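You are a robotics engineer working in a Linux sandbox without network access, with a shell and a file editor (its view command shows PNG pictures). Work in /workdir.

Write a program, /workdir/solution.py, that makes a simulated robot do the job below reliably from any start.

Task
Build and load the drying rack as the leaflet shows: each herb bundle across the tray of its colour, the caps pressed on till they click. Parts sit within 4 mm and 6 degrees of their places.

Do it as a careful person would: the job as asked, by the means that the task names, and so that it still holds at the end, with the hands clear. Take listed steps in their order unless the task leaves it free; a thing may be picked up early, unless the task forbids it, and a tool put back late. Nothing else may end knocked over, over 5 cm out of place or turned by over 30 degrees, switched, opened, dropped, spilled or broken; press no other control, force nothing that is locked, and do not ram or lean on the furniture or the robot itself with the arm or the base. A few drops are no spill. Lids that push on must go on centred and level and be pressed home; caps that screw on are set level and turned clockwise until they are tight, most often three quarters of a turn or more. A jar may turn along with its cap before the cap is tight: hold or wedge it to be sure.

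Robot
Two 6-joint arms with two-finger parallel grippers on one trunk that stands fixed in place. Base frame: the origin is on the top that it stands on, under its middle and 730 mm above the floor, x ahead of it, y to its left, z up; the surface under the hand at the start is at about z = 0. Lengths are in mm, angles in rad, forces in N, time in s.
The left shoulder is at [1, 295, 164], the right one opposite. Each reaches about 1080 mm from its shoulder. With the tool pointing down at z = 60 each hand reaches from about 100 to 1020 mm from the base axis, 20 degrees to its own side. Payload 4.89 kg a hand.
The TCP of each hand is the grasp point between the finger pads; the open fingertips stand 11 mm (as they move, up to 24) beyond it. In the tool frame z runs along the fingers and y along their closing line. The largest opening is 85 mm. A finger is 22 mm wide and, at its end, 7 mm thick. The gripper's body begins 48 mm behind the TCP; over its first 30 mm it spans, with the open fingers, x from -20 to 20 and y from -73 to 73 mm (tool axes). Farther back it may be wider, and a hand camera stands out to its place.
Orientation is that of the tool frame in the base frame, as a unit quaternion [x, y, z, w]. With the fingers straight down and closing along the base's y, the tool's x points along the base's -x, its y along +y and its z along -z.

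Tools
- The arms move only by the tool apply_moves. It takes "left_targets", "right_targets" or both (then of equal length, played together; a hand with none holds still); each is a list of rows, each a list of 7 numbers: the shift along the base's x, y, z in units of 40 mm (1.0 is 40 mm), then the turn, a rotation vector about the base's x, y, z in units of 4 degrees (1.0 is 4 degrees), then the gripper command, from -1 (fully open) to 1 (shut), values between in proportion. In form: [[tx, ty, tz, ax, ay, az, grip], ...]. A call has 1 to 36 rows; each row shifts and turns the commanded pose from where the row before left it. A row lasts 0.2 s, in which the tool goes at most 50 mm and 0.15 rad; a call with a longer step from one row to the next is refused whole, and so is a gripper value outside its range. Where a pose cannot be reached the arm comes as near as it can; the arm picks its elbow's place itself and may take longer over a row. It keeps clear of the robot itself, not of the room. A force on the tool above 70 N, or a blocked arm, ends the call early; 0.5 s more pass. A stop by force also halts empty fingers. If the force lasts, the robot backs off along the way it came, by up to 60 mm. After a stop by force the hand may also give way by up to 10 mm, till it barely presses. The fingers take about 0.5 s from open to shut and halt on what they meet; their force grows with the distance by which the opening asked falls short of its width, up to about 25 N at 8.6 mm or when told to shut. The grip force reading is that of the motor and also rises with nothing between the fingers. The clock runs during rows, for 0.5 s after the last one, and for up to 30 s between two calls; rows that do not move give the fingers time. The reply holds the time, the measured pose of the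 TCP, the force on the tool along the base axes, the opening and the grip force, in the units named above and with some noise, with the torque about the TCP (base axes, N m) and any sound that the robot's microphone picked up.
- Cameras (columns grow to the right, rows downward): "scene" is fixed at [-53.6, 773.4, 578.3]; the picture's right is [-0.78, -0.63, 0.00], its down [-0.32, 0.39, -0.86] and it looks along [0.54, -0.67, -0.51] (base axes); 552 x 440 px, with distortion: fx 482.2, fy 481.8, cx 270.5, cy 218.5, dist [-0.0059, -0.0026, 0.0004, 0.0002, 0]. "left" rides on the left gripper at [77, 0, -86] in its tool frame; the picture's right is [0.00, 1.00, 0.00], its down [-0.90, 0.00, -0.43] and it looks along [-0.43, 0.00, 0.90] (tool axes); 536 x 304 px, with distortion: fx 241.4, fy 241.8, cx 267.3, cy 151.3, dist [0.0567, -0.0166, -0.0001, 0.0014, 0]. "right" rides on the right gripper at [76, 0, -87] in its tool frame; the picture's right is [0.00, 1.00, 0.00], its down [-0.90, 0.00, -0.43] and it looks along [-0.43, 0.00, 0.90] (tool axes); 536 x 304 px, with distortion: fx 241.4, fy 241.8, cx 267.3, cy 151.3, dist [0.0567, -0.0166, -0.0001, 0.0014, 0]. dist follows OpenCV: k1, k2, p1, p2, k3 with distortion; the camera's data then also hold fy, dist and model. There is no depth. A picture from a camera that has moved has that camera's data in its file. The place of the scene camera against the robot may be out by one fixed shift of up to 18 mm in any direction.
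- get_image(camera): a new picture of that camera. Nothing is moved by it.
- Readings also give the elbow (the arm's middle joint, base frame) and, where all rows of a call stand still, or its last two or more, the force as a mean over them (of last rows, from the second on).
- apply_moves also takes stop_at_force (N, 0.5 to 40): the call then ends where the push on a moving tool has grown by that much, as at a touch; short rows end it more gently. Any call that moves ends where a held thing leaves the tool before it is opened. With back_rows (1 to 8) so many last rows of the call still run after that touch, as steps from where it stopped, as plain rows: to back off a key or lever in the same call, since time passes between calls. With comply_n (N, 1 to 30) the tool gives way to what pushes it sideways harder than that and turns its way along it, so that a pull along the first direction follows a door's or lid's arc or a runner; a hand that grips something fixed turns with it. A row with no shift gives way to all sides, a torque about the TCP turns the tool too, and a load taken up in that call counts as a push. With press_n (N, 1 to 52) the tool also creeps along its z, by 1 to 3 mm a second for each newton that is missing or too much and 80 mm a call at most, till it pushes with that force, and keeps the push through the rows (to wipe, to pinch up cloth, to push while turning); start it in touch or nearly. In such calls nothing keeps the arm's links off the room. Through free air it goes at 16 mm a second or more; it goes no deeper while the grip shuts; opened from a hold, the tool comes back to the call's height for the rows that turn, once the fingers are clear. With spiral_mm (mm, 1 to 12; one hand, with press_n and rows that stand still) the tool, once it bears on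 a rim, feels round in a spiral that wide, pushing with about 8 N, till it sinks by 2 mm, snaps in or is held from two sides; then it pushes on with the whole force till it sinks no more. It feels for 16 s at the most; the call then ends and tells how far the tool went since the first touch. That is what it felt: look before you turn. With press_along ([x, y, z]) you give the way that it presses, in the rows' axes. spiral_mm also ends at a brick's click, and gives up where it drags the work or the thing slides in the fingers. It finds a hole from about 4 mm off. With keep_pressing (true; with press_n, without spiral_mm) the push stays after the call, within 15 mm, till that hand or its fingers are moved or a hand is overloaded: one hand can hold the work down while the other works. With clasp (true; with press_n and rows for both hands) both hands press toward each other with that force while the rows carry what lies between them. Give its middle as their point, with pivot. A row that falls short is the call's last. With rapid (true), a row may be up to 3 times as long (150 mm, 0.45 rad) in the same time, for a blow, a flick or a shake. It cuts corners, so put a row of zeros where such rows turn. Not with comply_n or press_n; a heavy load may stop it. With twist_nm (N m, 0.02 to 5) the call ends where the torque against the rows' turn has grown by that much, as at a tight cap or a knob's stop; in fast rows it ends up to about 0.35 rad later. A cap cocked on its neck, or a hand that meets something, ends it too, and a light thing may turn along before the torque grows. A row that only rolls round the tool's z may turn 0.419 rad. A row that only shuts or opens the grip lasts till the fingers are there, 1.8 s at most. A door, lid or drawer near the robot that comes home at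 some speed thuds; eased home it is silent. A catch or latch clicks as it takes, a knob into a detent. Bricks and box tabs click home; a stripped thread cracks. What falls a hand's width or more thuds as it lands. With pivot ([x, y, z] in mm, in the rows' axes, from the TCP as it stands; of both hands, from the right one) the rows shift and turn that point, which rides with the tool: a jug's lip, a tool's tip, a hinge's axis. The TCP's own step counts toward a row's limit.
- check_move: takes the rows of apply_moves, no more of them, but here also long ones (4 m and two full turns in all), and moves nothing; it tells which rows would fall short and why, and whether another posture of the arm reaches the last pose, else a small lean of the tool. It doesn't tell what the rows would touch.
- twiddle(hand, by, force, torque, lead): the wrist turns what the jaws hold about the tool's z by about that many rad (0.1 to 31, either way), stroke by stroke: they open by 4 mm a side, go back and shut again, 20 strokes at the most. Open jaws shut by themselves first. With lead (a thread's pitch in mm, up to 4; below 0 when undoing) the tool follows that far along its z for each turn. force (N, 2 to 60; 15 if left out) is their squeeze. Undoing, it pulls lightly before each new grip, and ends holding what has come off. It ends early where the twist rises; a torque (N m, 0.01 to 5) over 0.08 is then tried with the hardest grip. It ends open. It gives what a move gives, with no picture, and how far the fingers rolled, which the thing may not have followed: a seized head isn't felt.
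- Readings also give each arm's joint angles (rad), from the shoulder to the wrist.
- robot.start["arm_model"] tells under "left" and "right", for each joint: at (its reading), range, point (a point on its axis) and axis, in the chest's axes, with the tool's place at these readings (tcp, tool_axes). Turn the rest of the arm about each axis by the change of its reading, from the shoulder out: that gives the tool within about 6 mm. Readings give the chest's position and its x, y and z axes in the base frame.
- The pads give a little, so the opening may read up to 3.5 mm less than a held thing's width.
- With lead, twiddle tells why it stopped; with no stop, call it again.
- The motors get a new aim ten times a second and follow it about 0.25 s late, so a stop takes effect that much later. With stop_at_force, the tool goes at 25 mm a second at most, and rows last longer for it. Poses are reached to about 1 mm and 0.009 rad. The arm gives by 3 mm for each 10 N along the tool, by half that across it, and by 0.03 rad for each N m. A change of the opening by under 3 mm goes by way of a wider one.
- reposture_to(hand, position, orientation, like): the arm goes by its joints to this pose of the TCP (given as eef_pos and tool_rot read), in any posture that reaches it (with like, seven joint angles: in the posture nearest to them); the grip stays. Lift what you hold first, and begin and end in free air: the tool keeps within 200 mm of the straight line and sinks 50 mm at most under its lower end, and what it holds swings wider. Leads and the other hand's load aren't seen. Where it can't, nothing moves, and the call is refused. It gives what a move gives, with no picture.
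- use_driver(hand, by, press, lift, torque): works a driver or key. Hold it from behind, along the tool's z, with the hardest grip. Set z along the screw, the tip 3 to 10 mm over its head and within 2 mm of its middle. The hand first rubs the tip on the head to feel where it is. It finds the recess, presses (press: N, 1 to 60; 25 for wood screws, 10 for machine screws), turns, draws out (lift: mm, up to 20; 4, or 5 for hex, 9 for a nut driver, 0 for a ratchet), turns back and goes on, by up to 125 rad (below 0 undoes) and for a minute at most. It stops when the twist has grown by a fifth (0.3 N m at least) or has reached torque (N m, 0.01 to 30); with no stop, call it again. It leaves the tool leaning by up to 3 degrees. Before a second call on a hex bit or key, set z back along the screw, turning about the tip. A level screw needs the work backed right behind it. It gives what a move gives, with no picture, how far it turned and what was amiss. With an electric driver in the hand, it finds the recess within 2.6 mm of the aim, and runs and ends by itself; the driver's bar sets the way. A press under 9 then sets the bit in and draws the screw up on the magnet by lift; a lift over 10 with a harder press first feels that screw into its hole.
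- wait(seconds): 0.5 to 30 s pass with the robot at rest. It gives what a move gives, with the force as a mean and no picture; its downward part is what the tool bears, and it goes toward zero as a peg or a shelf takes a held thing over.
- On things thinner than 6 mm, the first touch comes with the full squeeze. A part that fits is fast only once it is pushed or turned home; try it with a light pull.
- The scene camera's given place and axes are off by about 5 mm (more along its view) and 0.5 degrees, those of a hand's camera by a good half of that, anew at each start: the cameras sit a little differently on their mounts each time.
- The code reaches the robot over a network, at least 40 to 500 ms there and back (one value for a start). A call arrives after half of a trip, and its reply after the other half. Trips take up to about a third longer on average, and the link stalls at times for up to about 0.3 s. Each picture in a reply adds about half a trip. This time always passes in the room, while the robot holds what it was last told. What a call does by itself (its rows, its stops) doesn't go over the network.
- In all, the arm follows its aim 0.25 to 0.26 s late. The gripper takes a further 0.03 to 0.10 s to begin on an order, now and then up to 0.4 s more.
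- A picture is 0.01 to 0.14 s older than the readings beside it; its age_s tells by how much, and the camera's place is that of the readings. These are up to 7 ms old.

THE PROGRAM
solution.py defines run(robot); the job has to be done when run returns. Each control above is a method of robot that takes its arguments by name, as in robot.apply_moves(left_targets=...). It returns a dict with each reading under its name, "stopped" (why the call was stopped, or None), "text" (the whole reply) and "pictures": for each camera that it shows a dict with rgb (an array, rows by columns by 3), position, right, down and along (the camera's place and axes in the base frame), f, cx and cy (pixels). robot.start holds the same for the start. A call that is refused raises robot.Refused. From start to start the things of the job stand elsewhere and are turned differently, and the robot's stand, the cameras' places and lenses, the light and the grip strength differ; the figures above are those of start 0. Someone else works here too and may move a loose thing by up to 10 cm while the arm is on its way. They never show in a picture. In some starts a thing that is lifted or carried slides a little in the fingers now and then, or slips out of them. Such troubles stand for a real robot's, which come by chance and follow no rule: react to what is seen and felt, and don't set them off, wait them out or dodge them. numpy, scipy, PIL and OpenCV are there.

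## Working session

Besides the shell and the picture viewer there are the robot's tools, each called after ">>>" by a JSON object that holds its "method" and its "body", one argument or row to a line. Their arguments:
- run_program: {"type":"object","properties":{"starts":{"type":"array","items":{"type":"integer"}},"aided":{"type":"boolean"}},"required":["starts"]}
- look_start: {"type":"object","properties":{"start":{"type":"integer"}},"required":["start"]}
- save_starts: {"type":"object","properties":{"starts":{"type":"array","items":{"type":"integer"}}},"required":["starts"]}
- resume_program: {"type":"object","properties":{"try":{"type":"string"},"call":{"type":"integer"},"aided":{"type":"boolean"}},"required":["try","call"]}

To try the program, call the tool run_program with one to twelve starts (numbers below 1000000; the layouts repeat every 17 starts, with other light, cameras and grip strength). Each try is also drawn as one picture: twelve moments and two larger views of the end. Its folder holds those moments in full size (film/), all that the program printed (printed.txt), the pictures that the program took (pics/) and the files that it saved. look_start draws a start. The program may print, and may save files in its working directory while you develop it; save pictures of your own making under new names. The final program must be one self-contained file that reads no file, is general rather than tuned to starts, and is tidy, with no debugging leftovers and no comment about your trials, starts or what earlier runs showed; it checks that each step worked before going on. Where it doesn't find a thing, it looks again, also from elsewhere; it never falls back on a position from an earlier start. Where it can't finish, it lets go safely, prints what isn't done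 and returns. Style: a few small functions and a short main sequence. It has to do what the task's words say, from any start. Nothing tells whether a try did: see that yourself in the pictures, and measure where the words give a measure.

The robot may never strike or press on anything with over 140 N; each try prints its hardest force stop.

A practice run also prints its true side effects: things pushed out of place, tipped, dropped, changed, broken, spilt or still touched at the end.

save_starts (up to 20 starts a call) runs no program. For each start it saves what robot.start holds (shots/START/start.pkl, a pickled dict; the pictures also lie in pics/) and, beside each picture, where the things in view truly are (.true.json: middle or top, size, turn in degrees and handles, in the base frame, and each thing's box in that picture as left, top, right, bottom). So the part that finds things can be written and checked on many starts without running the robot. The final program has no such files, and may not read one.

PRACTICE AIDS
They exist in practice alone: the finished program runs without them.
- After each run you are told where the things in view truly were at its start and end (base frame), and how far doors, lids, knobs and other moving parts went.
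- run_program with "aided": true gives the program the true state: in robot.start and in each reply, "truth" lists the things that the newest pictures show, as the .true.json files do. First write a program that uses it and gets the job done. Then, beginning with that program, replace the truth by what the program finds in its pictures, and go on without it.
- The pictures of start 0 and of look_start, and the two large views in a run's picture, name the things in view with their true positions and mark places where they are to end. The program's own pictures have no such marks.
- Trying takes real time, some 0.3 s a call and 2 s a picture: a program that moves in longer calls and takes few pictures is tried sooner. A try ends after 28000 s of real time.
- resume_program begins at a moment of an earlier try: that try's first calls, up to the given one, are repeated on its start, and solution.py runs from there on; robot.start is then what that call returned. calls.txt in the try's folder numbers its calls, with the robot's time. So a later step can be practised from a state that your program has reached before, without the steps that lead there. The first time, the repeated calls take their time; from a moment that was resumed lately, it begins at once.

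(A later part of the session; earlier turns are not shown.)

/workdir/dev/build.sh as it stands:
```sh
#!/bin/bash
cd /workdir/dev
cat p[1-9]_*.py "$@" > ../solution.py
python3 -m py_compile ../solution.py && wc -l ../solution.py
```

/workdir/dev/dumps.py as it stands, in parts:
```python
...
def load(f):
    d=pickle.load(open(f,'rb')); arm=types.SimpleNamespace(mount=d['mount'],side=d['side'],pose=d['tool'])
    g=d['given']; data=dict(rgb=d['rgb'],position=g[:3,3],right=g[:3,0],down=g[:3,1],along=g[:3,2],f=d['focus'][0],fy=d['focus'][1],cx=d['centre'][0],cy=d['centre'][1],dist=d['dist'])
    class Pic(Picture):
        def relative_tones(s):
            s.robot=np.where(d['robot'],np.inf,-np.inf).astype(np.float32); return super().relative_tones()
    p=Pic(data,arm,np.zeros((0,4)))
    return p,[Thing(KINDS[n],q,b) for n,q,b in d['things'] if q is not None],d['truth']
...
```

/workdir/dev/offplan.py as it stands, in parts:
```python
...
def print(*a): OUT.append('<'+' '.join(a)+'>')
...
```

```bash
cd /workdir/dev; for f in t_fall.py cases.py exp5.py t_bun4.py dumps.py; do echo "=== $f"; cat $f; done; ls; ls /workdir /workdir/tries 2>/dev/null | head -80; nproc; free -g
```

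```text
=== t_fall.py
exec(open('/workdir/dev/cases.py').read())
def blurred(image, size):
    return cv2.GaussianBlur(image, (0, 0), size)

def strange_points(pictures, known):
    first, power = pictures[0], lambda image: cv2.transform(image * image, np.ones((1, 3)))
    height, width = first.robot.shape
    cells = np.dstack(np.meshgrid(np.arange(3.5, width, 8), np.arange(3.5, height, 8)))
    rays = first.rays(cells.reshape(-1, 2)).reshape(*cells.shape[:2], 3)
    details = [(blurred(each.roots, .6) - blurred(each.roots, 2)) * (each.robot[..., None] < 0) for each in pictures]
    best, reach = np.zeros((2, height, width), np.float32)
    for distance in 1 / np.linspace(1 / 720, 1 / 150, 200):
        places = [cv2.resize(np.float32(each.project(apply(first.pose, rays * distance))), (width, height)) for each in pictures]
        views = [cv2.remap(detail, pixels, None, cv2.INTER_LINEAR) for detail, pixels in zip(details, places)]
        match = blurred(power(sum(views)), 1.6) / len(views) / (blurred(sum(map(power, views)), 1.6) + .03)
        reach[match > best] = distance
        best = np.maximum(best, match)
    points = apply(first.pose, cv2.resize(rays, (width, height)) * reach[..., None])
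    strange = (best > .7) & (points[..., 2] > 5)
    strange[strange] = known.distance(points[strange]) > 7
    return points[cv2.erode(np.uint8(strange), np.ones((3, 3))) > 0]

def lay_into(kind, points, rests):
    middle = frame(*kind.extent.mean(1)); size = np.ptp(kind.extent, axis=1).max()
    points = RANDOM.permutation(np.unique((points / 3).round() * 3, axis=0))[:300]
    def score(poses, slack):
        return np.array([np.exp(-(kind.solids.distance(apply(inv(some @ inv(middle)), points).reshape(-1, 3)) / slack) ** 2).reshape(len(some), -1).sum(1) for some in poses])
    out=[]
    for rest in [*rests, None]:
        n=3000 if rest is None else 1000; keep=12
        turns = rigid(np.zeros((n,3)), Rotation.random(n, RANDOM)) if rest is None else frame(yaw=RANDOM.uniform(-180, 180, n)) @ rest
        turns[:, :3, 3] = 0
        poses = frame(*RANDOM.choice(points, n).T) @ turns @ frame(*-RANDOM.choice(kind.hull, n).T) @ middle
        poses = poses[np.argsort(-score(poses.reshape(-1, 100, 4, 4), size/15+3).ravel())[:keep]]
        for spread in np.geomspace(size/12, .7, 14):
            steps = RANDOM.normal(0, spread, (6, keep, 25)) * np.array([1, 1, 1, 150 / size, *[150 / size * (rest is None)] * 2])[:, None, None]; steps[..., 0] = 0
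            moves = frame(*steps.reshape(6,-1)).reshape(keep,25,4,4)
            tries = moves @ poses[:, None]; tries[..., :3, 3] = poses[:, None, :3, 3] + moves[..., :3, 3]
            sc = score(tries, spread + 2.5); poses = tries[np.arange(keep), sc.argmax(1)]
        out += [(s, p @ inv(middle), rest is not None) for s, p in zip(sc.max(1), poses)]
    return sorted(out, key=lambda o: -o[0]), len(points)
RESTS={LADDER:[frame(pitch=90)],CAP:[np.eye(4),frame(pitch=90),frame(pitch=180)],RAIL:[np.eye(4),frame(roll=90)]}
def tilt(p): return np.degrees(np.arccos(np.clip(p[2,2],-1,1)))
if __name__=='__main__':
  ims=[]
  for k,tag in [c for c in ALL if any(a in f'{c[0]}{c[1]}' for a in sys.argv[1:])]:
    kind,last,u,S,th=case(k,tag); t0=time.time()
    if not u or not S['top']: print(k,tag,'-'); continue
    for (k2,t2) in ALL:
        if k2==k and t2!=tag:
            kd,_,u2=pickle.load(open(f'/workdir/runs/017_start{k}/case_{t2}.pk','rb'))
            if u2 and not (tag=='ladder1' and t2=='ladder2') and norm(np.array(u2['centre'])-u['centre'])>20:
                th.append(Thing(KINDS[kd],frame(*u2['centre'],u2['yaw'],90*(t2=='ladder1'))@frame(*-KINDS[kd].extent.mean(1))))
    pts=np.vstack([strange_points(S[key],Solids(th)) for key in ('top','obl') if S[key]]); mid=apply(last,[kind.extent.mean(1)])[0]
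    size=np.ptp(kind.extent,axis=1).max(); pts=pts[norm((pts-mid)[:,:2],axis=1)<170+size/2]
    C,n=lay_into(kind,pts,RESTS.get(kind,[np.eye(4)])); t1=time.time(); R=[]
    for s,p,flat in C:
        if s<.75*C[0][0] or not S['near']: break
        t=Thing(kind,p); a=fit(t,S['near'],th,(3,3,3,400/size+1,*[(400/size+1)*(not flat)]*2),inv(p)@frame(*apply(p,[kind.extent.mean(1)])[0]))
        R.append((a,s,t.pose,flat))
    R.sort(key=lambda r:-r[0]); c=lambda p:apply(p,[kind.extent.mean(1)])[0]-u['centre']
    print(k,tag,'true tilt',u['tilt'],'pts',len(pts),n,len(S['near']),f'{t1-t0:.0f}s {time.time()-t1:.0f}s',len(R),'cloud',round(C[0][0]),c(C[0][1]),round(tilt(C[0][1])),'|',' '.join(f"{a:.2f}/{s:.0f}{'F' if f else ''}:{norm(c(p)):.0f},{tilt(p):.0f}" for a,s,p,f in R[:9]),flush=True)
    if R:
        for p in S['near'][:2]:
            o=overlay(p,[Thing(kind,R[0][2])],3 if size<50 else 1,th); x,y=(p.project(np.array([u['centre']]))[0]*(3 if size<50 else 1)).astype(int); ims.append(o[max(y-110,0):y+110,max(x-130,0):x+130])
  sheet(ims,6)
=== cases.py
exec(open('/workdir/dev/dumps.py').read())
KINDS['guard']=Kind('guard',[Block((0,1),(0,1),(0,1))],loose=False)
def case(k,tag,run='017'):
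    r=f'/workdir/runs/{run}_start{k}'; S={}
    for key in ('top','obl','near'):
        L=[load(f) for f in sorted(glob.glob(f'{r}/d*_{tag}_{key}.pkl'))]; S[key]=[l[0] for l in L]
        if L: th=[t for t in L[0][1] if t.kind.name!='guard']
    n,last,u=pickle.load(open(f'{r}/case_{tag}.pk','rb'))
    return KINDS[n],last,u,S,th
ALL=[(int(f.split('start')[1].split('/')[0]),f.split('case_')[1][:-3]) for f in sorted(glob.glob('/workdir/runs/017_*/case_*.pk'))]
=== exp5.py
def cluster(scene, spot, distance, slant, skip=None):
    best = None
    for arm in scene.arms:
        space = Space(arm, 85, scene.besides())
        for yaw in range(0, 360, 30):
            if skip is not None and abs((yaw - skip + 180) % 360 - 180) < 80: continue
            c = viewpoint(spot, distance, yaw, slant); cam = frame(77, 0, -86, pitch=-25.5)
            poses = [c @ cam @ frame(x, y) @ inv(cam) for x, y in ((0, 0), (50, 0), (0, 60), (-50, 0), (0, -60))]
            r = min(map(space.room, poses))
            if best is None or r > best[0]: best = r, arm, poses, yaw
    r, arm, poses, yaw = best
    if r < 15: return [], yaw
    out = [scene.view(arm, poses[0])]
    for p in poses[1:]:
        arm.move(line(arm.aim, p)); out.append(scene.picture(arm))
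    return out, yaw
def trial(scene, thing, tag, extra, hold=None):
    plan = choose(scene, thing, [from_above(thing.pose)], rough=thing.kind in TRAYS.values() and hold == 'wall')
    if not plan: return log('no plan', tag)
    arm = plan.arm; grasp(scene, thing, plan)
    try:
        arm.lift(70); arm.move(line(arm.aim, extra(arm.aim)))
    except Failed as e: log('natural', e)
    last = arm.aim @ arm.grasp; arm.load = None; arm.grip(60); arm.lift(60); thing.pose = None
    spot = apply(last, [thing.kind.extent.mean(1)])[0] * (1, 1, 0)
    tall = thing.kind is LADDER
    guard = Thing(Kind('guard', [Block((-60, 60), (-60, 60), (0, 265 if tall else 70))], loose=False), frame(*spot)); scene.things.append(guard)
    sets = {}
    sets['top'], yaw = cluster(scene, spot + (0, 0, 40 * tall), 420 if tall else 330, 0)
    if tall: sets['obl'], _ = cluster(scene, spot + (0, 0, 80), 400, 30, yaw)
    name = {'cap': 'dowel cap', 'sign': 'drying sign'}.get(thing.kind.name, thing.kind.name.replace(' tray', ' drying tray'))
    known = [apply(t.pose, [t.kind.extent.mean(1)])[0] for t in scene.besides() if t.kind is thing.kind] + GONE.get(name, [])
    c = [u for u in STATE['truth'] if u['name'] == name and all(norm(k - u['centre']) > 8 for k in known)]
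    log('LIES', tag, vals(last), c)
    if c:
        u = min(c, key=lambda u: norm(spot - u['centre'])); GONE.setdefault(name, []).append(np.array(u['centre'])); sets['near'] = []
        for yaw in (0, 90, 180, 270):
            for a in sorted(scene.arms, key=lambda a: a is not arm):
                got = list(scene.views_of(a, [frame(*u['centre'], yaw)], 260 if tall else 170, (40, 25)))
                sets['near'] += got
                if got: break
    scene.things.remove(guard)
    for key, ps in sets.items():
        for p in ps: dump(f'{tag}_{key}', scene, p)
    pickle.dump((thing.kind.name, last, c and u), open(f'case_{tag}.pk', 'wb'))
    if c:
        h = u['foot_top_z'][1]; r = max(u['size']) / 2 * (.5 if h > 150 else .9)
        scene.things.append(Thing(Kind('guard', [Block((-r, r), (-r, r), (0, h))], loose=False), frame(*u['centre'][:2])))
    scene.things.remove(thing)
GONE = {}
def _run(robot):
    scene = Scene(robot); scene.survey(); arm = scene.arms[0]; k = int(abs(scene.foot.pose[1, 3]) * 10) % 1000; R = np.random.default_rng(k)
    try: dump('back', scene, scene.view(arm, viewpoint((-200, -380, 500), 560, 180, 80)))
    except Failed as e: log('back', e)
    def about(deg, axis):
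        return lambda aim: aim @ frame(**{axis: deg})
    tests = [(CAP, 'cap1', about(50, 'pitch')), (CAP, 'cap2', about(-30, 'roll')), (CAP, 'cap3', about(-40, 'pitch')), (RAIL, 'rail1', about(40, 'roll')),
             (BUNDLES['red'], 'bundle', about(35, 'roll')), (TRAYS['green'], 'tray', about(0, 'roll')),
             (SIGN, 'sign', lambda aim: frame(*R.uniform(-8, 8, 2)) @ aim),
             (LADDER, 'ladder1', lambda aim: frame(0, R.choice((-12, 12))) @ aim @ frame(roll=R.uniform(-3, 3))),
             (LADDER, 'ladder2', lambda aim: frame(0, R.choice((-12, 12))) @ aim @ frame(roll=R.uniform(-3, 3)))]
    for kind, tag, extra in tests:
        try: trial(scene, scene.the(kind), tag, extra)
        except Failed as e:
            log('FAILED', tag, e); free_hands(scene)
=== t_bun4.py
exec(open('/workdir/dev/dumps.py').read())
rows=pickle.load(open('/tmp/bun.pkl','rb')); C=[]
for n,r in rows.items():
    for f,v in r:
        p,th,T=load(f); b=next(t for t in th if t.kind.name==n); tp=true_pose(b.kind,T)
        if tp is None: continue
        if (inv(tp)@b.pose)[0,0]<0: b.pose=b.pose@frame(yaw=180)
        p.shares=p.shares.astype(np.float16)
        C.append((n,v[2]>2,b,tp,Evidence([p],[o for o in th if o is not b and o.kind not in TRAYS.values()]),p))
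def bal(bundle, evidence, Z=14, cap=.5):
    x, y = np.meshgrid(np.arange(-57., 58), np.arange(-24., 25))
    for _ in range(6):
        points = apply(bundle.pose, np.dstack([x, y, 0 * x + Z]))
        votes, seen = zip(*(evidence.at(points, colour) for colour in bundle.kind.tint))
        share = np.where(seen[0], sum(votes), (abs(x) < 50) & (abs(y) < 16))
        mask = cv2.morphologyEx(np.pad(np.uint8(share>.5), 9), cv2.MORPH_CLOSE, np.ones((7, 9)))[9:-9, 9:-9]
        patch = cv2.moments(cv2.morphologyEx(mask, cv2.MORPH_OPEN, np.ones((7, 7))))
        filled = np.minimum(share[12:-12].mean(0) / cap, 1)
        if patch["m00"]:
            turn = np.degrees(np.arctan2(2 * patch["mu11"], patch["mu20"] - patch["mu02"])) / 2
            bundle.pose = bundle.pose @ frame((filled[-14:].sum()-filled[:14].sum())/2, patch["m01"] / patch["m00"] - 24, 0, turn)
def rep(name,f):
    R={}
    for n,tray,b,tp,ev,p in C:
        t=copy(b); t.pose=t.pose@frame(*RANDOM.normal(0,2,2)); f(t,ev); e=inv(tp)@t.pose; R.setdefault((n,tray),[]).append((e[0,3],e[1,3],heading(e)))
    for i in range(3): print(f'{name:10s}','xyw'[i],' '.join(f'{np.array(E)[:,i].mean():5.1f}±{np.array(E)[:,i].std():.1f}/{abs(np.array(E)[:,i]).max():.1f}' for E in R.values()))
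    return R
if __name__=='__main__':
    print(list(rep('old',balance)))
    for Z in (12,14): 
        for cap in (.3,.6): rep(f'{Z} {cap}',lambda t,ev:bal(t,ev,Z,cap))
    ims=[]
    for n,tray,b,tp,ev,p in [c for c in C if c[0].startswith('mint')][::3]:
        o,u=ortho(p,tp,12,64,22,2.4); g=np.float32(p.shares[...,b.kind.tint].sum(2)); ims+=[np.vstack([o,np.dstack([cv2.remap(g,u,None,1)*255]*3).clip(0,255).astype(np.uint8)])]
    sheet(ims[:10],5)
=== dumps.py
import pickle,glob,sys,time,types
sys.path.insert(0,'/workdir/dev')
exec(open('/workdir/dev/off.py').read())
np.set_printoptions(precision=1,suppress=True,linewidth=200)
KINDS={k.name:k for k in [CAMERA_POLE,CORNER,LEAFLET,FOOT,RAIL,HOLDER,CAP,LADDER,SIGN,*TRAYS.values(),*BUNDLES.values()]}
def load(f):
    d=pickle.load(open(f,'rb')); arm=types.SimpleNamespace(mount=d['mount'],side=d['side'],pose=d['tool'])
    g=d['given']; data=dict(rgb=d['rgb'],position=g[:3,3],right=g[:3,0],down=g[:3,1],along=g[:3,2],f=d['focus'][0],fy=d['focus'][1],cx=d['centre'][0],cy=d['centre'][1],dist=d['dist'])
    class Pic(Picture):
        def relative_tones(s):
            s.robot=np.where(d['robot'],np.inf,-np.inf).astype(np.float32); return super().relative_tones()
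    p=Pic(data,arm,np.zeros((0,4)))
    return p,[Thing(KINDS[n],q,b) for n,q,b in d['things'] if q is not None],d['truth']
def true_pose(kind,T,near=None):
    n=NAME.get(kind.name,kind.name.replace(' tray',' drying tray')); c=[u for u in T if u['name']==n]
    if not c: return None
    u=c[0] if near is None else min(c,key=lambda u:norm(near[:3,3]-u['centre']))
    return frame(*u['centre'],u['yaw'])@frame(0,0,-kind.extent[2].mean())
def ortho(p,pose,z,xs=65,ys=30,s=3):
    X,Y=np.meshgrid(np.arange(-xs,xs,1/s),np.arange(ys,-ys,-1/s)); u=np.float32(p.project(apply(pose,np.c_[X.ravel(),Y.ravel(),X.ravel()*0+z]))).reshape(*X.shape,2)
    return cv2.remap(np.ascontiguousarray(p.rgb[...,::-1]),u,None,cv2.INTER_CUBIC),u
base0.py
build.sh
cases.py
det.sh
drawdet.py
dumps.py
ends.py
exp1.py
exp2.py
exp3.py
exp4.py
exp5.py
hook.py
hook2.py
hook3.py
lay.py
meas.py
mkres.sh
off.py
offplan.py
p1_geom.py
p2_parts.py
p3_vision.py
p4_body.py
p5_move.py
p6_scene.py
p7_hand.py
p8_job.py
plan.sh
t_bal.py
t_bun.py
t_bun2.py
t_bun3.py
t_bun4.py
t_bun5.py
t_cloud.py
t_detect.py
t_fall.py
t_fit.py
t_pal.py
/workdir:
__pycache__
dev
pics
runs
shots
solution.py
start0
2
               total        used        free      shared  buff/cache   available
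Mem:               3           0           3           0           0           3
Swap:              0           0           0
```

```bash
cd /workdir/dev; ./build.sh hook.py hook2.py; cat off.py; timeout 500 python3 t_fall.py cap sign 2>&1 | cut -c1-260 | head -30
```

```text
1465 ../solution.py
import pickle,glob,sys,time,types
sys.path.insert(0,'/workdir/dev')
for f in ('p1_geom','p2_parts','p3_vision','p4_body'): exec(open(f'/workdir/dev/{f}.py').read())
from lay import truth
def survey(k):
    run=glob.glob(f'/workdir/runs/00[78]_start{k}')[0]; out=[]
    for h,sg in(('r',-1),('l',1)):
        arm=types.SimpleNamespace(mount=np.eye(4),table_tone=None,side=h)
        for i in range(4):
            d,p,R,_,_=pickle.load(open(f'{run}/{h}s{i}.pkl','rb')); arm.pose=rigid(p,Rotation.from_matrix(R))
            balls=np.vstack([posture(sg,arm.pose,85)[1],posture(-sg,frame(430,-sg*430,360)@DOWN,85)[1]])
            out.append(Picture(d,arm,balls))
    return out
PCOL=np.array([(120,170,210),(80,120,150),(190,230,250),(65,25,5),(30,60,110),(-30,-60,-110),(90,90,90),(0,170,0),(0,230,255),(0,0,230),(200,0,140)])
def classes(p):
    im=(p.shares@PCOL).clip(0,255).astype(np.uint8); im[p.robot>0]//=2; return im
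def overlay(p,things,f=2,others=()):
    im=cv2.resize(p.rgb[...,::-1],None,fx=f,fy=f,interpolation=cv2.INTER_CUBIC); S=Solids([*things,*others])
    for t in things:
        if t.kind is CORNER: continue
        m,s=edge_points(t,p,S)
        for a,b in zip(p.project(apply(t.pose,m-s*.25)),p.project(apply(t.pose,m+s*.25))):
            if abs(a).max()<1000 and abs(b).max()<1000: cv2.line(im,tuple((((a+.5)*f-.5)*16).astype(int)),tuple((((b+.5)*f-.5)*16).astype(int)),(255,255,0),1,cv2.LINE_AA,4)
    return im
def sheet(ims,cols,out='/tmp/a.png'):
    h=max(i.shape[0] for i in ims); w=max(i.shape[1] for i in ims)
    ims=[np.pad(i,((0,h-i.shape[0]),(0,w-i.shape[1]),(0,0))) for i in ims]
    while len(ims)%cols: ims.append(ims[0]*0)
    cv2.imwrite(out,np.vstack([np.hstack(ims[i:i+cols]) for i in range(0,len(ims),cols)]))
NAME={'foot':'rack foot','top rail':'top rail','cap':'dowel cap','sign':'drying sign','ladder side':'ladder side'}
def err(t,T):
    n=NAME.get(t.kind.name,t.kind.name.replace(' tray',' drying tray'))
    if t.kind is HOLDER: return np.r_[t.pose[:2,3]-(438,T[1]['centre'][1]-32),heading(t.pose)]
    if t.kind is LEAFLET: return np.r_[t.pose[:2,3]-(535.5,T[1]['centre'][1]-232),heading(t.pose)]
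    if t.kind is CORNER: return np.r_[t.pose[:2,3]-(745,T[1]['centre'][1]-832),heading(t.pose)]
    c=[u for u in T if u['name']==n]
    if not c: return None
    u=min(c,key=lambda u:norm(t.pose[:2,3]-u['centre'][:2])); per=360 if 'tray' in n else 180
    e=np.r_[t.pose[:2,3]-u['centre'][:2],0 if t.kind is CAP else (heading(t.pose)-u['yaw']+per/2)%per-per/2]
    return None if t.kind is CAP and len(c)<4 and norm(e)>15 else e
11 cap1 -
11 cap2 -
11 cap3 true tilt 90 pts 355 111 4 2s 1s 32 cloud 55 [ 0.6 -3.6 -2.4] 81 | 0.79/54:1,91 0.79/55:1,91 0.78/54:1,91 0.77/55:1,89 0.74/42F:2,180 0.74/55:1,89 0.73/42F:2,180 0.72/42F:2,180 0.72/42F:2,180
13 cap1 true tilt 0 pts 225 80 2 3s 1s 48 cloud 39 [-0.5 -0.5 -1.2] 60 | 0.96/34F:3,180 0.95/34F:3,180 0.95/34F:3,180 0.94/34F:3,180 0.93/36F:2,180 0.92/36F:2,180 0.92/36F:2,180 0.92/36F:2,180 0.92/34F:3,180
6 cap1 -
6 cap2 -
6 cap3 true tilt 88 pts 547 189 4 2s 1s 47 cloud 62 [  65.  -165.9    0.1] 97 | 0.66/61:173,85 0.66/62:174,108 0.66/61:174,82 0.65/50F:1,90 0.65/56:1,84 0.64/57:3,95 0.63/58F:172,90 0.62/61:175,93 0.62/58F:173,90
9 cap1 true tilt 88 pts 301 101 3 2s 1s 48 cloud 64 [-2.1 -4.4 -0.2] 101 | 0.89/64:1,89 0.89/64:1,90 0.89/64:1,89 0.89/64:1,89 0.85/56F:3,90 0.85/56F:3,90 0.85/56F:3,90 0.85/56F:3,90 0.79/50F:2,180
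9 cap2 true tilt 88 pts 114 44 0 2s 0s 0 cloud 31 [-0.4 -2.2 -2.7] 67 | 
9 cap3 true tilt 180 pts 234 82 4 3s 1s 48 cloud 57 [-5.8 -2.  11.4] 85 | 0.96/50F:2,180 0.96/49F:2,180 0.96/49F:2,180 0.96/50F:2,180 0.96/50F:2,180 0.95/50F:2,180 0.95/49F:2,180 0.95/49F:2,180 0.94/46F:2,180
```

```bash
cd /workdir; ls runs | tail -30; cat runs/015_start1/log.txt | cut -c1-200 | sed -n '95,175p'
```

```text
008_start16
008_start9
009_start4
010_start4
011_start4
012_start4
013_start4
014_start0
014_start1
014_start11
014_start13
014_start3
014_start4
015_start10
015_start12
015_start14
015_start15
015_start16
015_start2
015_start21
015_start5
015_start6
015_start7
015_start8
015_start9
016_start14
017_start11
017_start13
017_start6
017_start9cat: runs/015_start1/log.txt: No such file or directory
```

View /tmp/a.png

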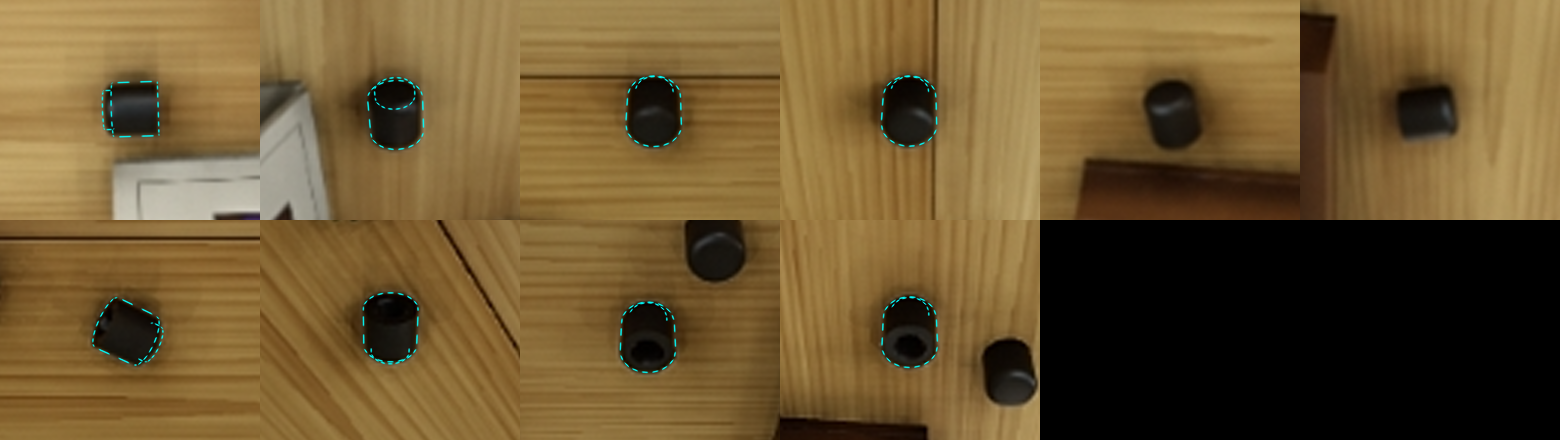

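```bash
cd /workdir; cat runs/015_start2/log.txt | cut -c1-190 | grep -v "^\[[0-9]* [0-9]*s\]    reply" | sed -n '18,140p'
```

```text
[59 130s] STATE 59_place_foot
[59 130s] STATE 59_clear_round_rack
[59 130s] STATE 59_mount_ladderside
[64 152s]   find ladder side 1 OK  0.59 [437.8 173.1   6.   89.8] err [-0.2  0.1 -0.5] yaw -0.2 truetilt 0 d001_find
[72 164s]   grasp ladder side left [  0.    0.  206.5 -90.    0.  180. ] w 9.8
[77 170s]   rack 0.72 [-0.6 -0.8  0. ] err [-0.5 -0.1 -0. ] yaw 0.5 truetilt 0 
[77 170s]   load 0.66 [ 0.5 -0.3 -0.2  0.1 -0.1 -0.2] err [-0.7 -0.  -0.4] yaw -0.3 truetilt 0 w 9.9 d002_load
[82 179s]   touch 3 True [ -70.4   -0.8    6.5 -179.8   -0.1    0.3] [-0.3  1.   0.6] 9.9
[83 180s]   touch 6 True [ -70.4   -0.8    6.5 -179.8   -0.1    0.3] [-0.6  0.5  1.1] 9.9
[85 183s] STATE 85_mount_ladderside
[89 192s]   find ladder side 1 OK  0.63 [438.4 236.9   6.   90. ] err [ 0.4 -0.1 -0.5] yaw -0.0 truetilt 0 d003_find
[95 202s]   grasp ladder side left [   0.     0.   206.5   90.     0.  -180. ] w 10.0
[100 212s]   rack 0.59 [0.6 0.1 0.2] err [-0.4 -0.7 -0. ] yaw 0.7 truetilt 0 
[100 212s]   load 0.72 [ 0.1  0.1 -0.3 -0.   0.   0.3] err [ 0.3 -0.4 -0.6] yaw -0.2 truetilt 0 w 9.8 d004_load
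[105 220s]   touch 3 True [  71.2   -0.3    5.9 -179.8    0.1   -0. ] [ 0.  -0.1  0.2] 10.0
[106 222s]   touch 6 True [  71.3    0.     5.8 -180.     0.    -0. ] [ 1.3  1.1 -0.4] 10.0
[108 225s] STATE 108_clear_round_rack
[108 225s] STATE 108_mount_toprail
[112 239s]   find top rail 1 OK [0.96, 1.0] 0.76 [516.  466.5   0.  -90.7] err [0.  0.5 0. ] yaw 0.3 truetilt 0 d005_find
[117 248s]   grasp top rail left [  0.   0.  26.  -0.   0. 180.] w 20.2
[125 261s]   rack 0.56 [-0.5  0.6 -0.2] err [ 0.1 -0.2 -0. ] yaw 0.4 truetilt 0 
[125 261s]   load 0.75 [ 0.2 -0.4 -1.  -0.   0.1 -0. ] err [-0.5 -0.1 -0.6] yaw 0.1 truetilt 0 w 20.2 d006_load
[129 267s]   touch 3 True [  0.7  34.2 233.1   0.6  -0.1  -0. ] [ 0.6  0.6 -0.4] 20.2
[135 276s]   touch 3 True [ -2.2  35.1 213.1   0.6  -0.1  -0. ] [ 0.  -0.5  0.3] 20.2
[136 277s]   touch 6 True [ -1.1  34.7 212.9   0.6  -0.    0. ] [-1.4  0.2  0.8] 20.2
[138 280s] STATE 138_mount_toprail
[142 290s]   find top rail 1 OK [0.94, 1.0] 0.83 [389.9 415.    0.  -93. ] err [-0.1 -0.  -0. ] yaw 0.0 truetilt 0 d007_find
[149 302s]   grasp top rail left [  0.   0.  26. 180.   0. 180.] w 20.1
[157 315s]   rack 0.59 [ 0.5 -0.9 -0.2] err [-0.8 -0.7 -0. ] yaw 0.2 truetilt 0 
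[157 315s]   load 0.79 [-0.4 -0.4 -0.6  0.1 -0.5 -0. ] err [-0.8 -0.4 -0.9] yaw -0.2 truetilt 1 w 20.1 d008_load
[159 319s]   touch 3 True [  0.6 -34.6 212.3   0.5  -0.4  -0.1] [0.9 0.5 0.8] 20.1
[160 321s]   touch 6 True [  0.8 -34.6 212.3   0.5  -0.2  -0.2] [0.9 0.  0.3] 20.1
[162 324s] STATE 162_clear_round_rack
[162 324s] STATE 162_mount_cap
[167 342s]   find cap 1 OK [0.65, 0.62] 0.65 [ 532.5 -369.6    0.    80.9] err [-148.5 -107.6   -0. ] yaw -67.1 truetilt 0 d009_find
[175 355s]   grasp cap right [  0.    0.   27.5 180.    0.  180. ] w 17.6
[180 365s]   rack 0.48 [1.  1.6 0.7] err [ 0.7 -1.8 -0. ] yaw 0.9 truetilt 0 
[180 365s]   load 0.67 [ 0.8  0.   0.7 -0.  -0.1  0. ] err [-102.9  284.5  250.1] yaw -41.1 truetilt 0 w 17.6 d010_load
[183 370s]   touch 3 True [-70.7  34.  227.1 179.5  -0.4   0. ] [-0.3 -0.4  0.5] 17.6
[184 371s]   touch 6 True [-70.7  33.5 225.5 179.5  -0.5  -0.1] [ 1.2  0.1 -1.4] 17.6
[186 374s] STATE 186_mount_cap
[190 383s]   find cap 1 OK [0.75, 0.79] 0.65 [ 682.  -262.6    0.    73.9] err [ 1.  -0.6  0. ] yaw -74.1 truetilt 0 d011_find
[200 398s]   grasp cap right [ -4.2   2.4  29.3 150.   12.  180. ] w 17.6
[205 408s]   rack 0.59 [-0.1 -0.2 -0.5] err [ 0.5 -1.6 -0. ] yaw 0.4 truetilt 0 
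[205 408s]   load 0.41 [-0.6  0.3 -0.4 -0.   0.4  0.2] err [ 0.4 -0.5 -0.9] yaw -73.9 truetilt 0 w 17.6 d012_load
[210 415s]   touch 3 True [  71.2   34.1  225.8 -150.5   -0.2    0.2] [-1.   0.2  1.5] 17.6
[211 416s]   touch 6 True [  70.6   34.1  224.9 -150.6   -0.2    0.2] [-0.3 -0.2 -1.8] 17.6
[213 420s] STATE 213_mount_cap
[217 428s]   find cap 1 OK [0.79, 0.75] 0.67 [ 547.4 -255.3    0.  -136.5] err [ 21.4 -72.3   0. ] yaw -82.5 truetilt 0 d013_find
[222 436s]   grasp cap right [  0.    0.   27.5  30.    0.  180. ] w 17.5
[229 448s]   rack 0.53 [-0.1  0.2  0.4] err [ 0.8 -1.5 -0. ] yaw 0.8 truetilt 0 
[229 448s]   load 0.48 [ 0.4  0.3 -0.3 -0.  -0.2  0.2] err [-56.7 145.4  23.8] yaw 45.9 truetilt 0 w 17.5 d014_load
[231 452s]   touch 3 True [-71.4 -34.3 226.2 -30.4  -0.2   0. ] [-1.1  0.   0.7] 17.5
[232 453s]   touch 6 True [-71.2 -34.3 225.5 -30.4  -0.2  -0.1] [ 0.2  0.6 -1.1] 17.5
[234 457s] STATE 234_mount_cap
[238 465s]   find cap 1 OK [0.72, 0.75] 0.63 [ 526.7 -183.5    0.    68.3] err [ 0.7 -0.5 -0. ] yaw -57.7 truetilt 0 d015_find
[249 482s]   grasp cap right [   0.     0.    27.5 -150.     0.  -180. ] w 17.4
[255 491s]   rack 0.61 [-0.3 -0.2 -0. ] err [ 0.6 -1.2 -0. ] yaw 0.8 truetilt 0 
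[255 491s]   load 0.48 [ 0.8  0.4  0.3 -0.  -0.1  0. ] err [-0.1 -0.6 -0.3] yaw -56.6 truetilt 0 w 17.4 d016_load
[260 498s]   touch 3 True [ 70.7 -34.3 226.6 149.6  -0.2   0.4] [ 1.1 -0.2  1.6] 17.4
[261 500s]   touch 6 True [ 70.2 -34.5 226.5 149.6  -0.2   0.4] [ 0.9 -0.5  1.8] 17.4
[262 501s]   touch 10 True [ 71.1 -34.7 225.3 149.6  -0.2   0.4] [-0.3  1.1 -1.1] 17.4
[264 504s] STATE 264_load_tray_green
[270 521s]   find green tray 1 OK [0.89, 1.0] 0.31 [ 214.3 -150.8    0.   -95.8] err [0.3 0.2 0. ] yaw -0.8 truetilt 0 d017_find
[278 533s]   grasp green tray left [-61.    6.   29.5 -90.    0.  180. ] w 6.2
[287 553s]   touch 3 True [-432.2   41.1   -0.1   -9.9    0.2   -0.1] [-0.5  0.2  0.5] 6.2
[295 568s]   find mint bundle 1 OK [0.94, 1.0] 0.31 [ 448.6 -485.1    0.   170.6] err [-0.4 -1.1 -0.5] yaw 0.6 truetilt 0 d018_find
[301 578s]   grasp mint bundle right [  -5.9   -5.3   31.7    0.   -15.  -167. ] w 32.7
[310 598s]   touch 3 True [ -64.8 -136.5   -0.2   14.1    0.2   -0.2] [-0.5  0.6  2. ] 32.7
[318 617s]   find mint bundle 1 OK [0.94, 1.0] 0.31 [253.3 103.3   0.  -78.6] err [ 0.3 -2.7 -0.5] yaw 0.4 truetilt 0 d019_find
[329 634s]   grasp mint bundle left [  0.    0.   26.5 180.    0.  180. ] w 31.8
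[333 643s]   find green tray 1 OK [0.62, 0.73] 0.25 [ 456.3  458.7    0.  -104.1] err [ 0.3 -0.3  0. ] yaw -0.1 truetilt 0 d020_find
[338 652s]   touch 3 True [-428.8   51.4    3.6   -9.6    0.3    0.5] [-0.6 -0.1 -0.8] 31.8
[344 659s]   find green tray 1 OK [0.84, 0.97] 0.32 [ 456.   458.9    0.  -104.1] err [ 0.  -0.1  0. ] yaw -0.1 truetilt 0 d021_find
[344 659s]   find mint bundle 1 OK [0.93, 1.0] 0.32 [ 467.3  457.     3.  -103.6] err [-0.7 -2.  -1.5] yaw 0.4 truetilt 0 d022_find
[347 668s]   rack 0.64 [-1.  -0.6 -0.7] err [ 0.  -0.2 -0. ] yaw 0.1 truetilt 0 d023_rack
[350 675s]   find green tray 1 OK [0.95, 0.82] 0.38 [ 456.5  459.1    0.  -104.1] err [0.5 0.1 0. ] yaw -0.1 truetilt 0 d024_find
[355 684s]   grasp green tray left [  -0.   -59.3   27.7  -90.    18.  -180. ] w 16.2
[361 706s]   load 0.61 [ 0.   0.1 -0.5 -0.  -0.  -0.5] err [ 1.4 -0.2 -0.5] yaw 0.5 truetilt 0 w 16.2 d025_load
[363 713s]   touch 2.5 False [ -1.8 -17.2  57.    0.8   0.1  -0.1] [-0.3 -1.2 -0.4] 16.2
[364 715s]   touch 3 False [ -0.4 -18.5  46.6   0.8   0.1  -0.1] [ 0.1 -0.1  0. ] 16.2
[370 723s]   rack 0.53 [-0.   0.6  0.1] err [ 0.7 -0.2 -0. ] yaw 0.2 truetilt 0 d026_rack
[370 723s]   find green tray 1 OK [0.95, 0.72] 0.35 [362.8  34.6  47.  -94.6] err [-1.2 -0.4  1. ] yaw -0.6 truetilt 0 d027_find
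[370 723s] STATE 370_load_tray_yellow
[373 733s]   find yellow tray 1 OK [0.9, 0.93] 0.31 [237.2 271.1   0.   48.1] err [-0.8  1.1 -0. ] yaw 0.1 truetilt 0 d028_find
[381 745s]   grasp yellow tray left [  61.    -0.1   31.5  -90.    15.  -180. ] w 6.0
[390 765s]   touch 3 True [-377.1   56.6    0.1 -102.     0.2   -0.4] [0.4 0.4 0.8] 6.0
[396 779s]   find chamomile bundle 1 OK [0.8, 1.0] 0.31 [ 470.7 -173.1    0.   -97.3] err [-0.3 -0.1 -0.5] yaw -0.3 truetilt 0 d029_find
[403 790s]   grasp chamomile bundle left [  6.1   0.   28.5 180.  -15.  180. ] w 31.9
[407 800s]   find yellow tray 1 OK [0.52, 0.64] 0.37 [472.3 404.3   0.  162.5] err [-0.7 -0.7  0. ] yaw -0.5 truetilt 0 d030_find
[412 809s]   touch 3 True [-366.1   53.9    4.1   77.8    0.3    0.2] [0.8 0.4 0.2] 31.9
[418 816s]   find yellow tray 1 OK [0.53, 0.99] 0.45 [473.6 404.5   0.  163.3] err [ 0.6 -0.5  0. ] yaw 0.3 truetilt 0 d031_find
[418 816s]   find chamomile bundle 1 OK [0.77, 1.0] 0.45 [465.9 393.1   3.  -15.8] err [-3.1  0.1 -1.5] yaw 1.2 truetilt 0 d032_find
[421 819s]   find chamomile bundle 1 OK [0.75, 0.92] 0.45 [472.5 391.2   3.  -16.8] err [ 3.5 -1.8 -1.5] yaw 0.2 truetilt 0 d033_find
[430 833s]   grasp chamomile bundle left [  0.    0.   26.5 180.    0.  180. ] w 32.0
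[434 837s]   find yellow tray 1 OK [0.58, 0.74] 0.3 [472.8 404.1   0.  162.6] err [-0.2 -0.9  0. ] yaw -0.4 truetilt 0 d034_find
[438 844s]   touch 3 False [-366.6   55.2    2.7   77.9    0.3    0.2] [ 0.3 -0.9  1. ] 32.0
[444 851s]   find yellow tray 1 OK [0.54, 0.96] 0.49 [473.6 404.3   0.  163.2] err [-0.4 -0.7  0. ] yaw 0.2 truetilt 0 d035_find
[444 851s]   find chamomile bundle 1 OK [0.78, 1.0] 0.49 [464.7 394.4   3.  -16.6] err [-2.3  0.4 -1.5] yaw 0.4 truetilt 0 d036_find
[447 855s]   find chamomile bundle 1 OK [0.82, 1.0] 0.49 [468.  393.6   3.  -16.7] err [ 1.  -0.4 -1.5] yaw 0.3 truetilt 0 d037_find
[452 864s]   grasp chamomile bundle left [  0.    0.   26.5 180.    0.  180. ] w 31.8
[456 868s]   find yellow tray 1 OK [0.58, 0.74] 0.31 [472.9 404.2   0.  162.8] err [-1.1 -0.8  0. ] yaw -0.2 truetilt 0 d038_find
[459 874s]   touch 3 True [-368.1   55.     2.7   77.9    0.4    0.3] [0.4 0.8 0.7] 31.8
[465 882s]   find yellow tray 1 OK [0.54, 0.97] 0.48 [473.8 404.4   0.  163.2] err [-0.2 -0.6  0. ] yaw 0.2 truetilt 0 d039_find
[465 882s]   find chamomile bundle 1 OK [0.72, 1.0] 0.48 [466.9 395.7   3.  -16.7] err [-2.1  0.7 -1.5] yaw 0.3 truetilt 0 d040_find
[468 888s]   rack 0.52 [ 0.1 -0.5  0.1] err [ 0.1 -0.3 -0. ] yaw 0.3 truetilt 0 d041_rack
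[471 895s]   find yellow tray 1 OK [0.91, 0.84] 0.42 [473.5 403.9   0.  163.4] err [-0.5 -1.1  0. ] yaw 0.4 truetilt 0 d042_find
[481 910s]   grasp yellow tray left [  -0.   -62.3   27.9  -90.    26.  -180. ] w 16.0
[487 931s]   load 0.64 [ 0.1 -0.4 -1.6 -0.  -0.1 -1.5] err [ 0.7 -0.4 -0.6] yaw -0.2 truetilt 1 w 16.0 d043_load
[490 940s]   touch 2.5 False [ -2.1 -16.2  98.9   0.8   0.2  -0. ] [ 0.4  0.  -1. ] 16.0
[491 942s]   touch 3 False [ -2.3 -16.7  87.9   0.8   0.2   0.1] [ 0.6  0.4 -0.4] 16.0
[497 950s]   rack 0.53 [-0.  -1.2  0.1] err [-1.1 -0.2 -0. ] yaw 0.4 truetilt 0 d044_rack
[497 950s]   find yellow tray 1 OK [0.8, 0.6] 0.4 [365.6  35.5  89.  -94. ] err [-1.4  0.5  1. ] yaw -0.0 truetilt 0 d045_find
[497 950s] STATE 497_load_tray_red
[503 964s]   find rose bundle 1 OK [0.62, 1.0] 0.4 [ 410.3 -387.9    0.    80. ] err [ 0.3 -1.9 -0.5] yaw -0.0 truetilt 0 d046_find
[511 977s]   grasp rose bundle right [ 16.6   0.   27.4 180.  -45.  180. ] w 32.0
[515 982s]   find red tray 1 OK [0.42, 0.48] 0.4 [ 226.8 -377.9    0.    85.4] err [0.8 0.1 0. ] yaw 0.4 truetilt 0 d047_find
[517 987s]   touch 3 True [ 421.5 -132.8    3.9  179.7   -0.2    0.3] [1.  0.2 1. ] 32.0
[523 994s]   find red tray 1 OK [0.8, 0.96] 0.34 [ 226.9 -378.5    0.    85. ] err [ 0.9 -0.5  0. ] yaw 0.0 truetilt 0 d048_find
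[523 994s]   find rose bundle 1 OK [0.71, 1.0] 0.34 [ 217.9 -374.9    3.    86.2] err [ 0.9  0.1 -1.5] yaw 1.2 truetilt 0 d049_find
[526 997s]   find rose bundle 1 OK [0.68, 1.0] 0.34 [ 217.8 -376.3    3.    85.1] err [ 0.8 -1.3 -1.5] yaw 0.1 truetilt 0 d050_find
[534 1010s]   grasp rose bundle right [ 16.6   0.   27.4 180.  -45.  180. ] w 32.0
[538 1014s]   find red tray 1 OK [0.26, 0.45] 0.41 [ 226.6 -378.2    0.    85.2] err [ 0.6 -0.2 -0. ] yaw 0.2 truetilt 0 d051_find
```

```bash
cd /workdir/dev; ls -la /tmp/bun.pkl; timeout 500 python3 t_bun4.py 2>&1 | cut -c1-220 | head -20; python3 - <<'E'
import pickle,glob
d=pickle.load(open(sorted(glob.glob('/workdir/runs/015_start2/d*.pkl'))[20],'rb'))
for u in d['truth']:
    if 'bundle' in u['name'] or 'tray' in u['name']: print(u)
E
```

```text
-rw-r--r-- 1 agent agent 14144 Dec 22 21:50 /tmp/bun.pkl
old        x   2.1±1.4/3.9   3.0±1.8/7.0  -1.5±2.1/6.6  -1.2±2.4/6.6   0.2±0.8/1.3  -0.3±2.6/5.3   0.0±1.2/2.1  -1.4±2.3/4.4
old        y  -0.1±0.7/1.6  -0.3±0.5/1.4  -0.3±0.6/1.9  -0.6±0.6/1.9   0.1±1.0/1.4   0.2±0.8/1.4  -0.4±0.8/1.6   0.2±0.5/0.9
old        w   0.5±0.4/1.3   0.5±0.5/1.5   0.4±0.5/1.6   0.4±0.5/1.7   0.4±0.4/1.1   0.5±1.0/3.9  -0.4±1.4/3.8   0.2±0.7/1.3
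[('mint bundle', np.False_), ('mint bundle', np.True_), ('chamomile bundle', np.False_), ('chamomile bundle', np.True_), ('rose bundle', np.False_), ('rose bundle', np.True_), ('lavender bundle', np.False_), ('lavender b
12 0.3     x   1.9±1.1/3.4   2.5±1.4/5.7  -0.9±1.7/5.5  -0.6±1.2/4.1  -0.1±0.7/1.5  -0.4±1.5/4.1   0.2±1.0/2.2  -0.2±1.6/3.1
12 0.3     y  -0.2±0.7/1.7  -0.3±0.5/1.4  -0.3±0.5/1.9  -0.6±0.6/1.8   0.1±0.9/1.2   0.2±0.8/1.5  -0.4±0.7/1.5   0.2±0.5/0.9
12 0.3     w   0.4±0.4/1.2   0.5±0.5/1.7   0.4±0.4/1.3   0.4±0.4/1.3   0.2±0.5/1.0   0.6±1.0/3.5  -0.3±1.4/3.6   0.2±0.5/1.1
12 0.6     x   2.0±1.1/3.4   2.7±1.6/6.1  -1.1±1.6/5.6  -0.7±0.9/2.9   0.3±0.9/1.6  -0.2±1.3/3.7   0.3±0.8/1.9  -0.2±1.6/3.0
12 0.6     y  -0.2±0.7/1.6  -0.3±0.5/1.3  -0.2±0.5/1.7  -0.6±0.6/1.7   0.1±0.9/1.3   0.2±0.8/1.9  -0.4±0.8/1.5   0.2±0.4/1.0
12 0.6     w   0.4±0.4/1.1   0.5±0.5/1.7   0.4±0.4/1.1   0.4±0.5/2.0   0.3±0.4/0.8   0.5±1.0/2.7  -0.2±1.2/3.0   0.2±0.5/1.0
14 0.3     x   1.7±1.0/3.0   2.1±1.0/4.2  -0.6±1.2/3.7  -0.6±0.9/3.0   0.1±1.3/2.4  -0.2±1.3/3.5   0.6±0.6/1.5   0.1±1.4/2.8
14 0.3     y  -0.2±0.7/1.7  -0.3±0.5/1.3  -0.2±0.6/1.6  -0.6±0.6/1.9   0.0±0.9/1.5   0.2±0.8/1.4  -0.3±0.7/1.2   0.2±0.5/0.9
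14 0.3     w   0.5±0.4/1.2   0.5±0.4/1.6   0.4±0.5/1.6   0.4±0.5/1.9   0.4±0.3/0.8   0.5±1.1/3.8  -0.3±1.1/2.8   0.2±0.6/1.0
14 0.6     x   1.7±1.0/3.1   2.3±1.1/4.9  -0.7±1.2/3.7  -0.7±0.7/2.4   0.4±1.6/2.6   0.1±1.1/2.8   0.7±0.6/1.4   0.1±1.4/2.5
14 0.6     y  -0.2±0.7/1.6  -0.3±0.5/1.3  -0.2±0.6/1.7  -0.6±0.6/1.8   0.1±0.9/1.1   0.2±0.8/1.5  -0.3±0.6/1.1   0.2±0.5/1.1
14 0.6     w   0.6±0.3/1.1   0.5±0.4/1.5   0.4±0.5/1.4   0.5±0.5/1.9   0.3±0.5/0.9   0.5±1.2/4.5  -0.0±0.6/1.1   0.3±0.5/1.1
{'name': 'green drying tray', 'centre': [456.0, 459.0, 12.0], 'size': [152.0, 116.0, 24.0], 'yaw': -104.0, 'tilt': 0, 'foot_top_z': [0.0, 24.0]}
{'name': 'mint bundle', 'centre': [468.0, 459.0, 13.0], 'size': [100.0, 32.0, 18.0], 'yaw': -104.0, 'tilt': 0, 'foot_top_z': [4.0, 22.0]}
{'name': 'yellow drying tray', 'centre': [238.0, 270.0, 12.0], 'size': [152.0, 116.0, 24.0], 'yaw': 48.0, 'tilt': 0, 'foot_top_z': [0.0, 24.0]}
{'name': 'chamomile bundle', 'centre': [471.0, -173.0, 9.0], 'size': [100.0, 32.0, 18.0], 'yaw': -97.0, 'tilt': 0, 'foot_top_z': [0.0, 18.0]}
{'name': 'rose bundle', 'centre': [410.0, -386.0, 9.0], 'size': [100.0, 32.0, 18.0], 'yaw': -100.0, 'tilt': 0, 'foot_top_z': [0.0, 18.0]}
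{'name': 'purple drying tray', 'centre': [172.0, 44.0, 12.0], 'size': [152.0, 116.0, 24.0], 'yaw': 115.0, 'tilt': 0, 'foot_top_z': [0.0, 24.0]}
{'name': 'lavender bundle', 'centre': [398.0, -205.0, 9.0], 'size': [100.0, 32.0, 18.0], 'yaw': -70.0, 'tilt': 0, 'foot_top_z': [0.0, 18.0]}
```

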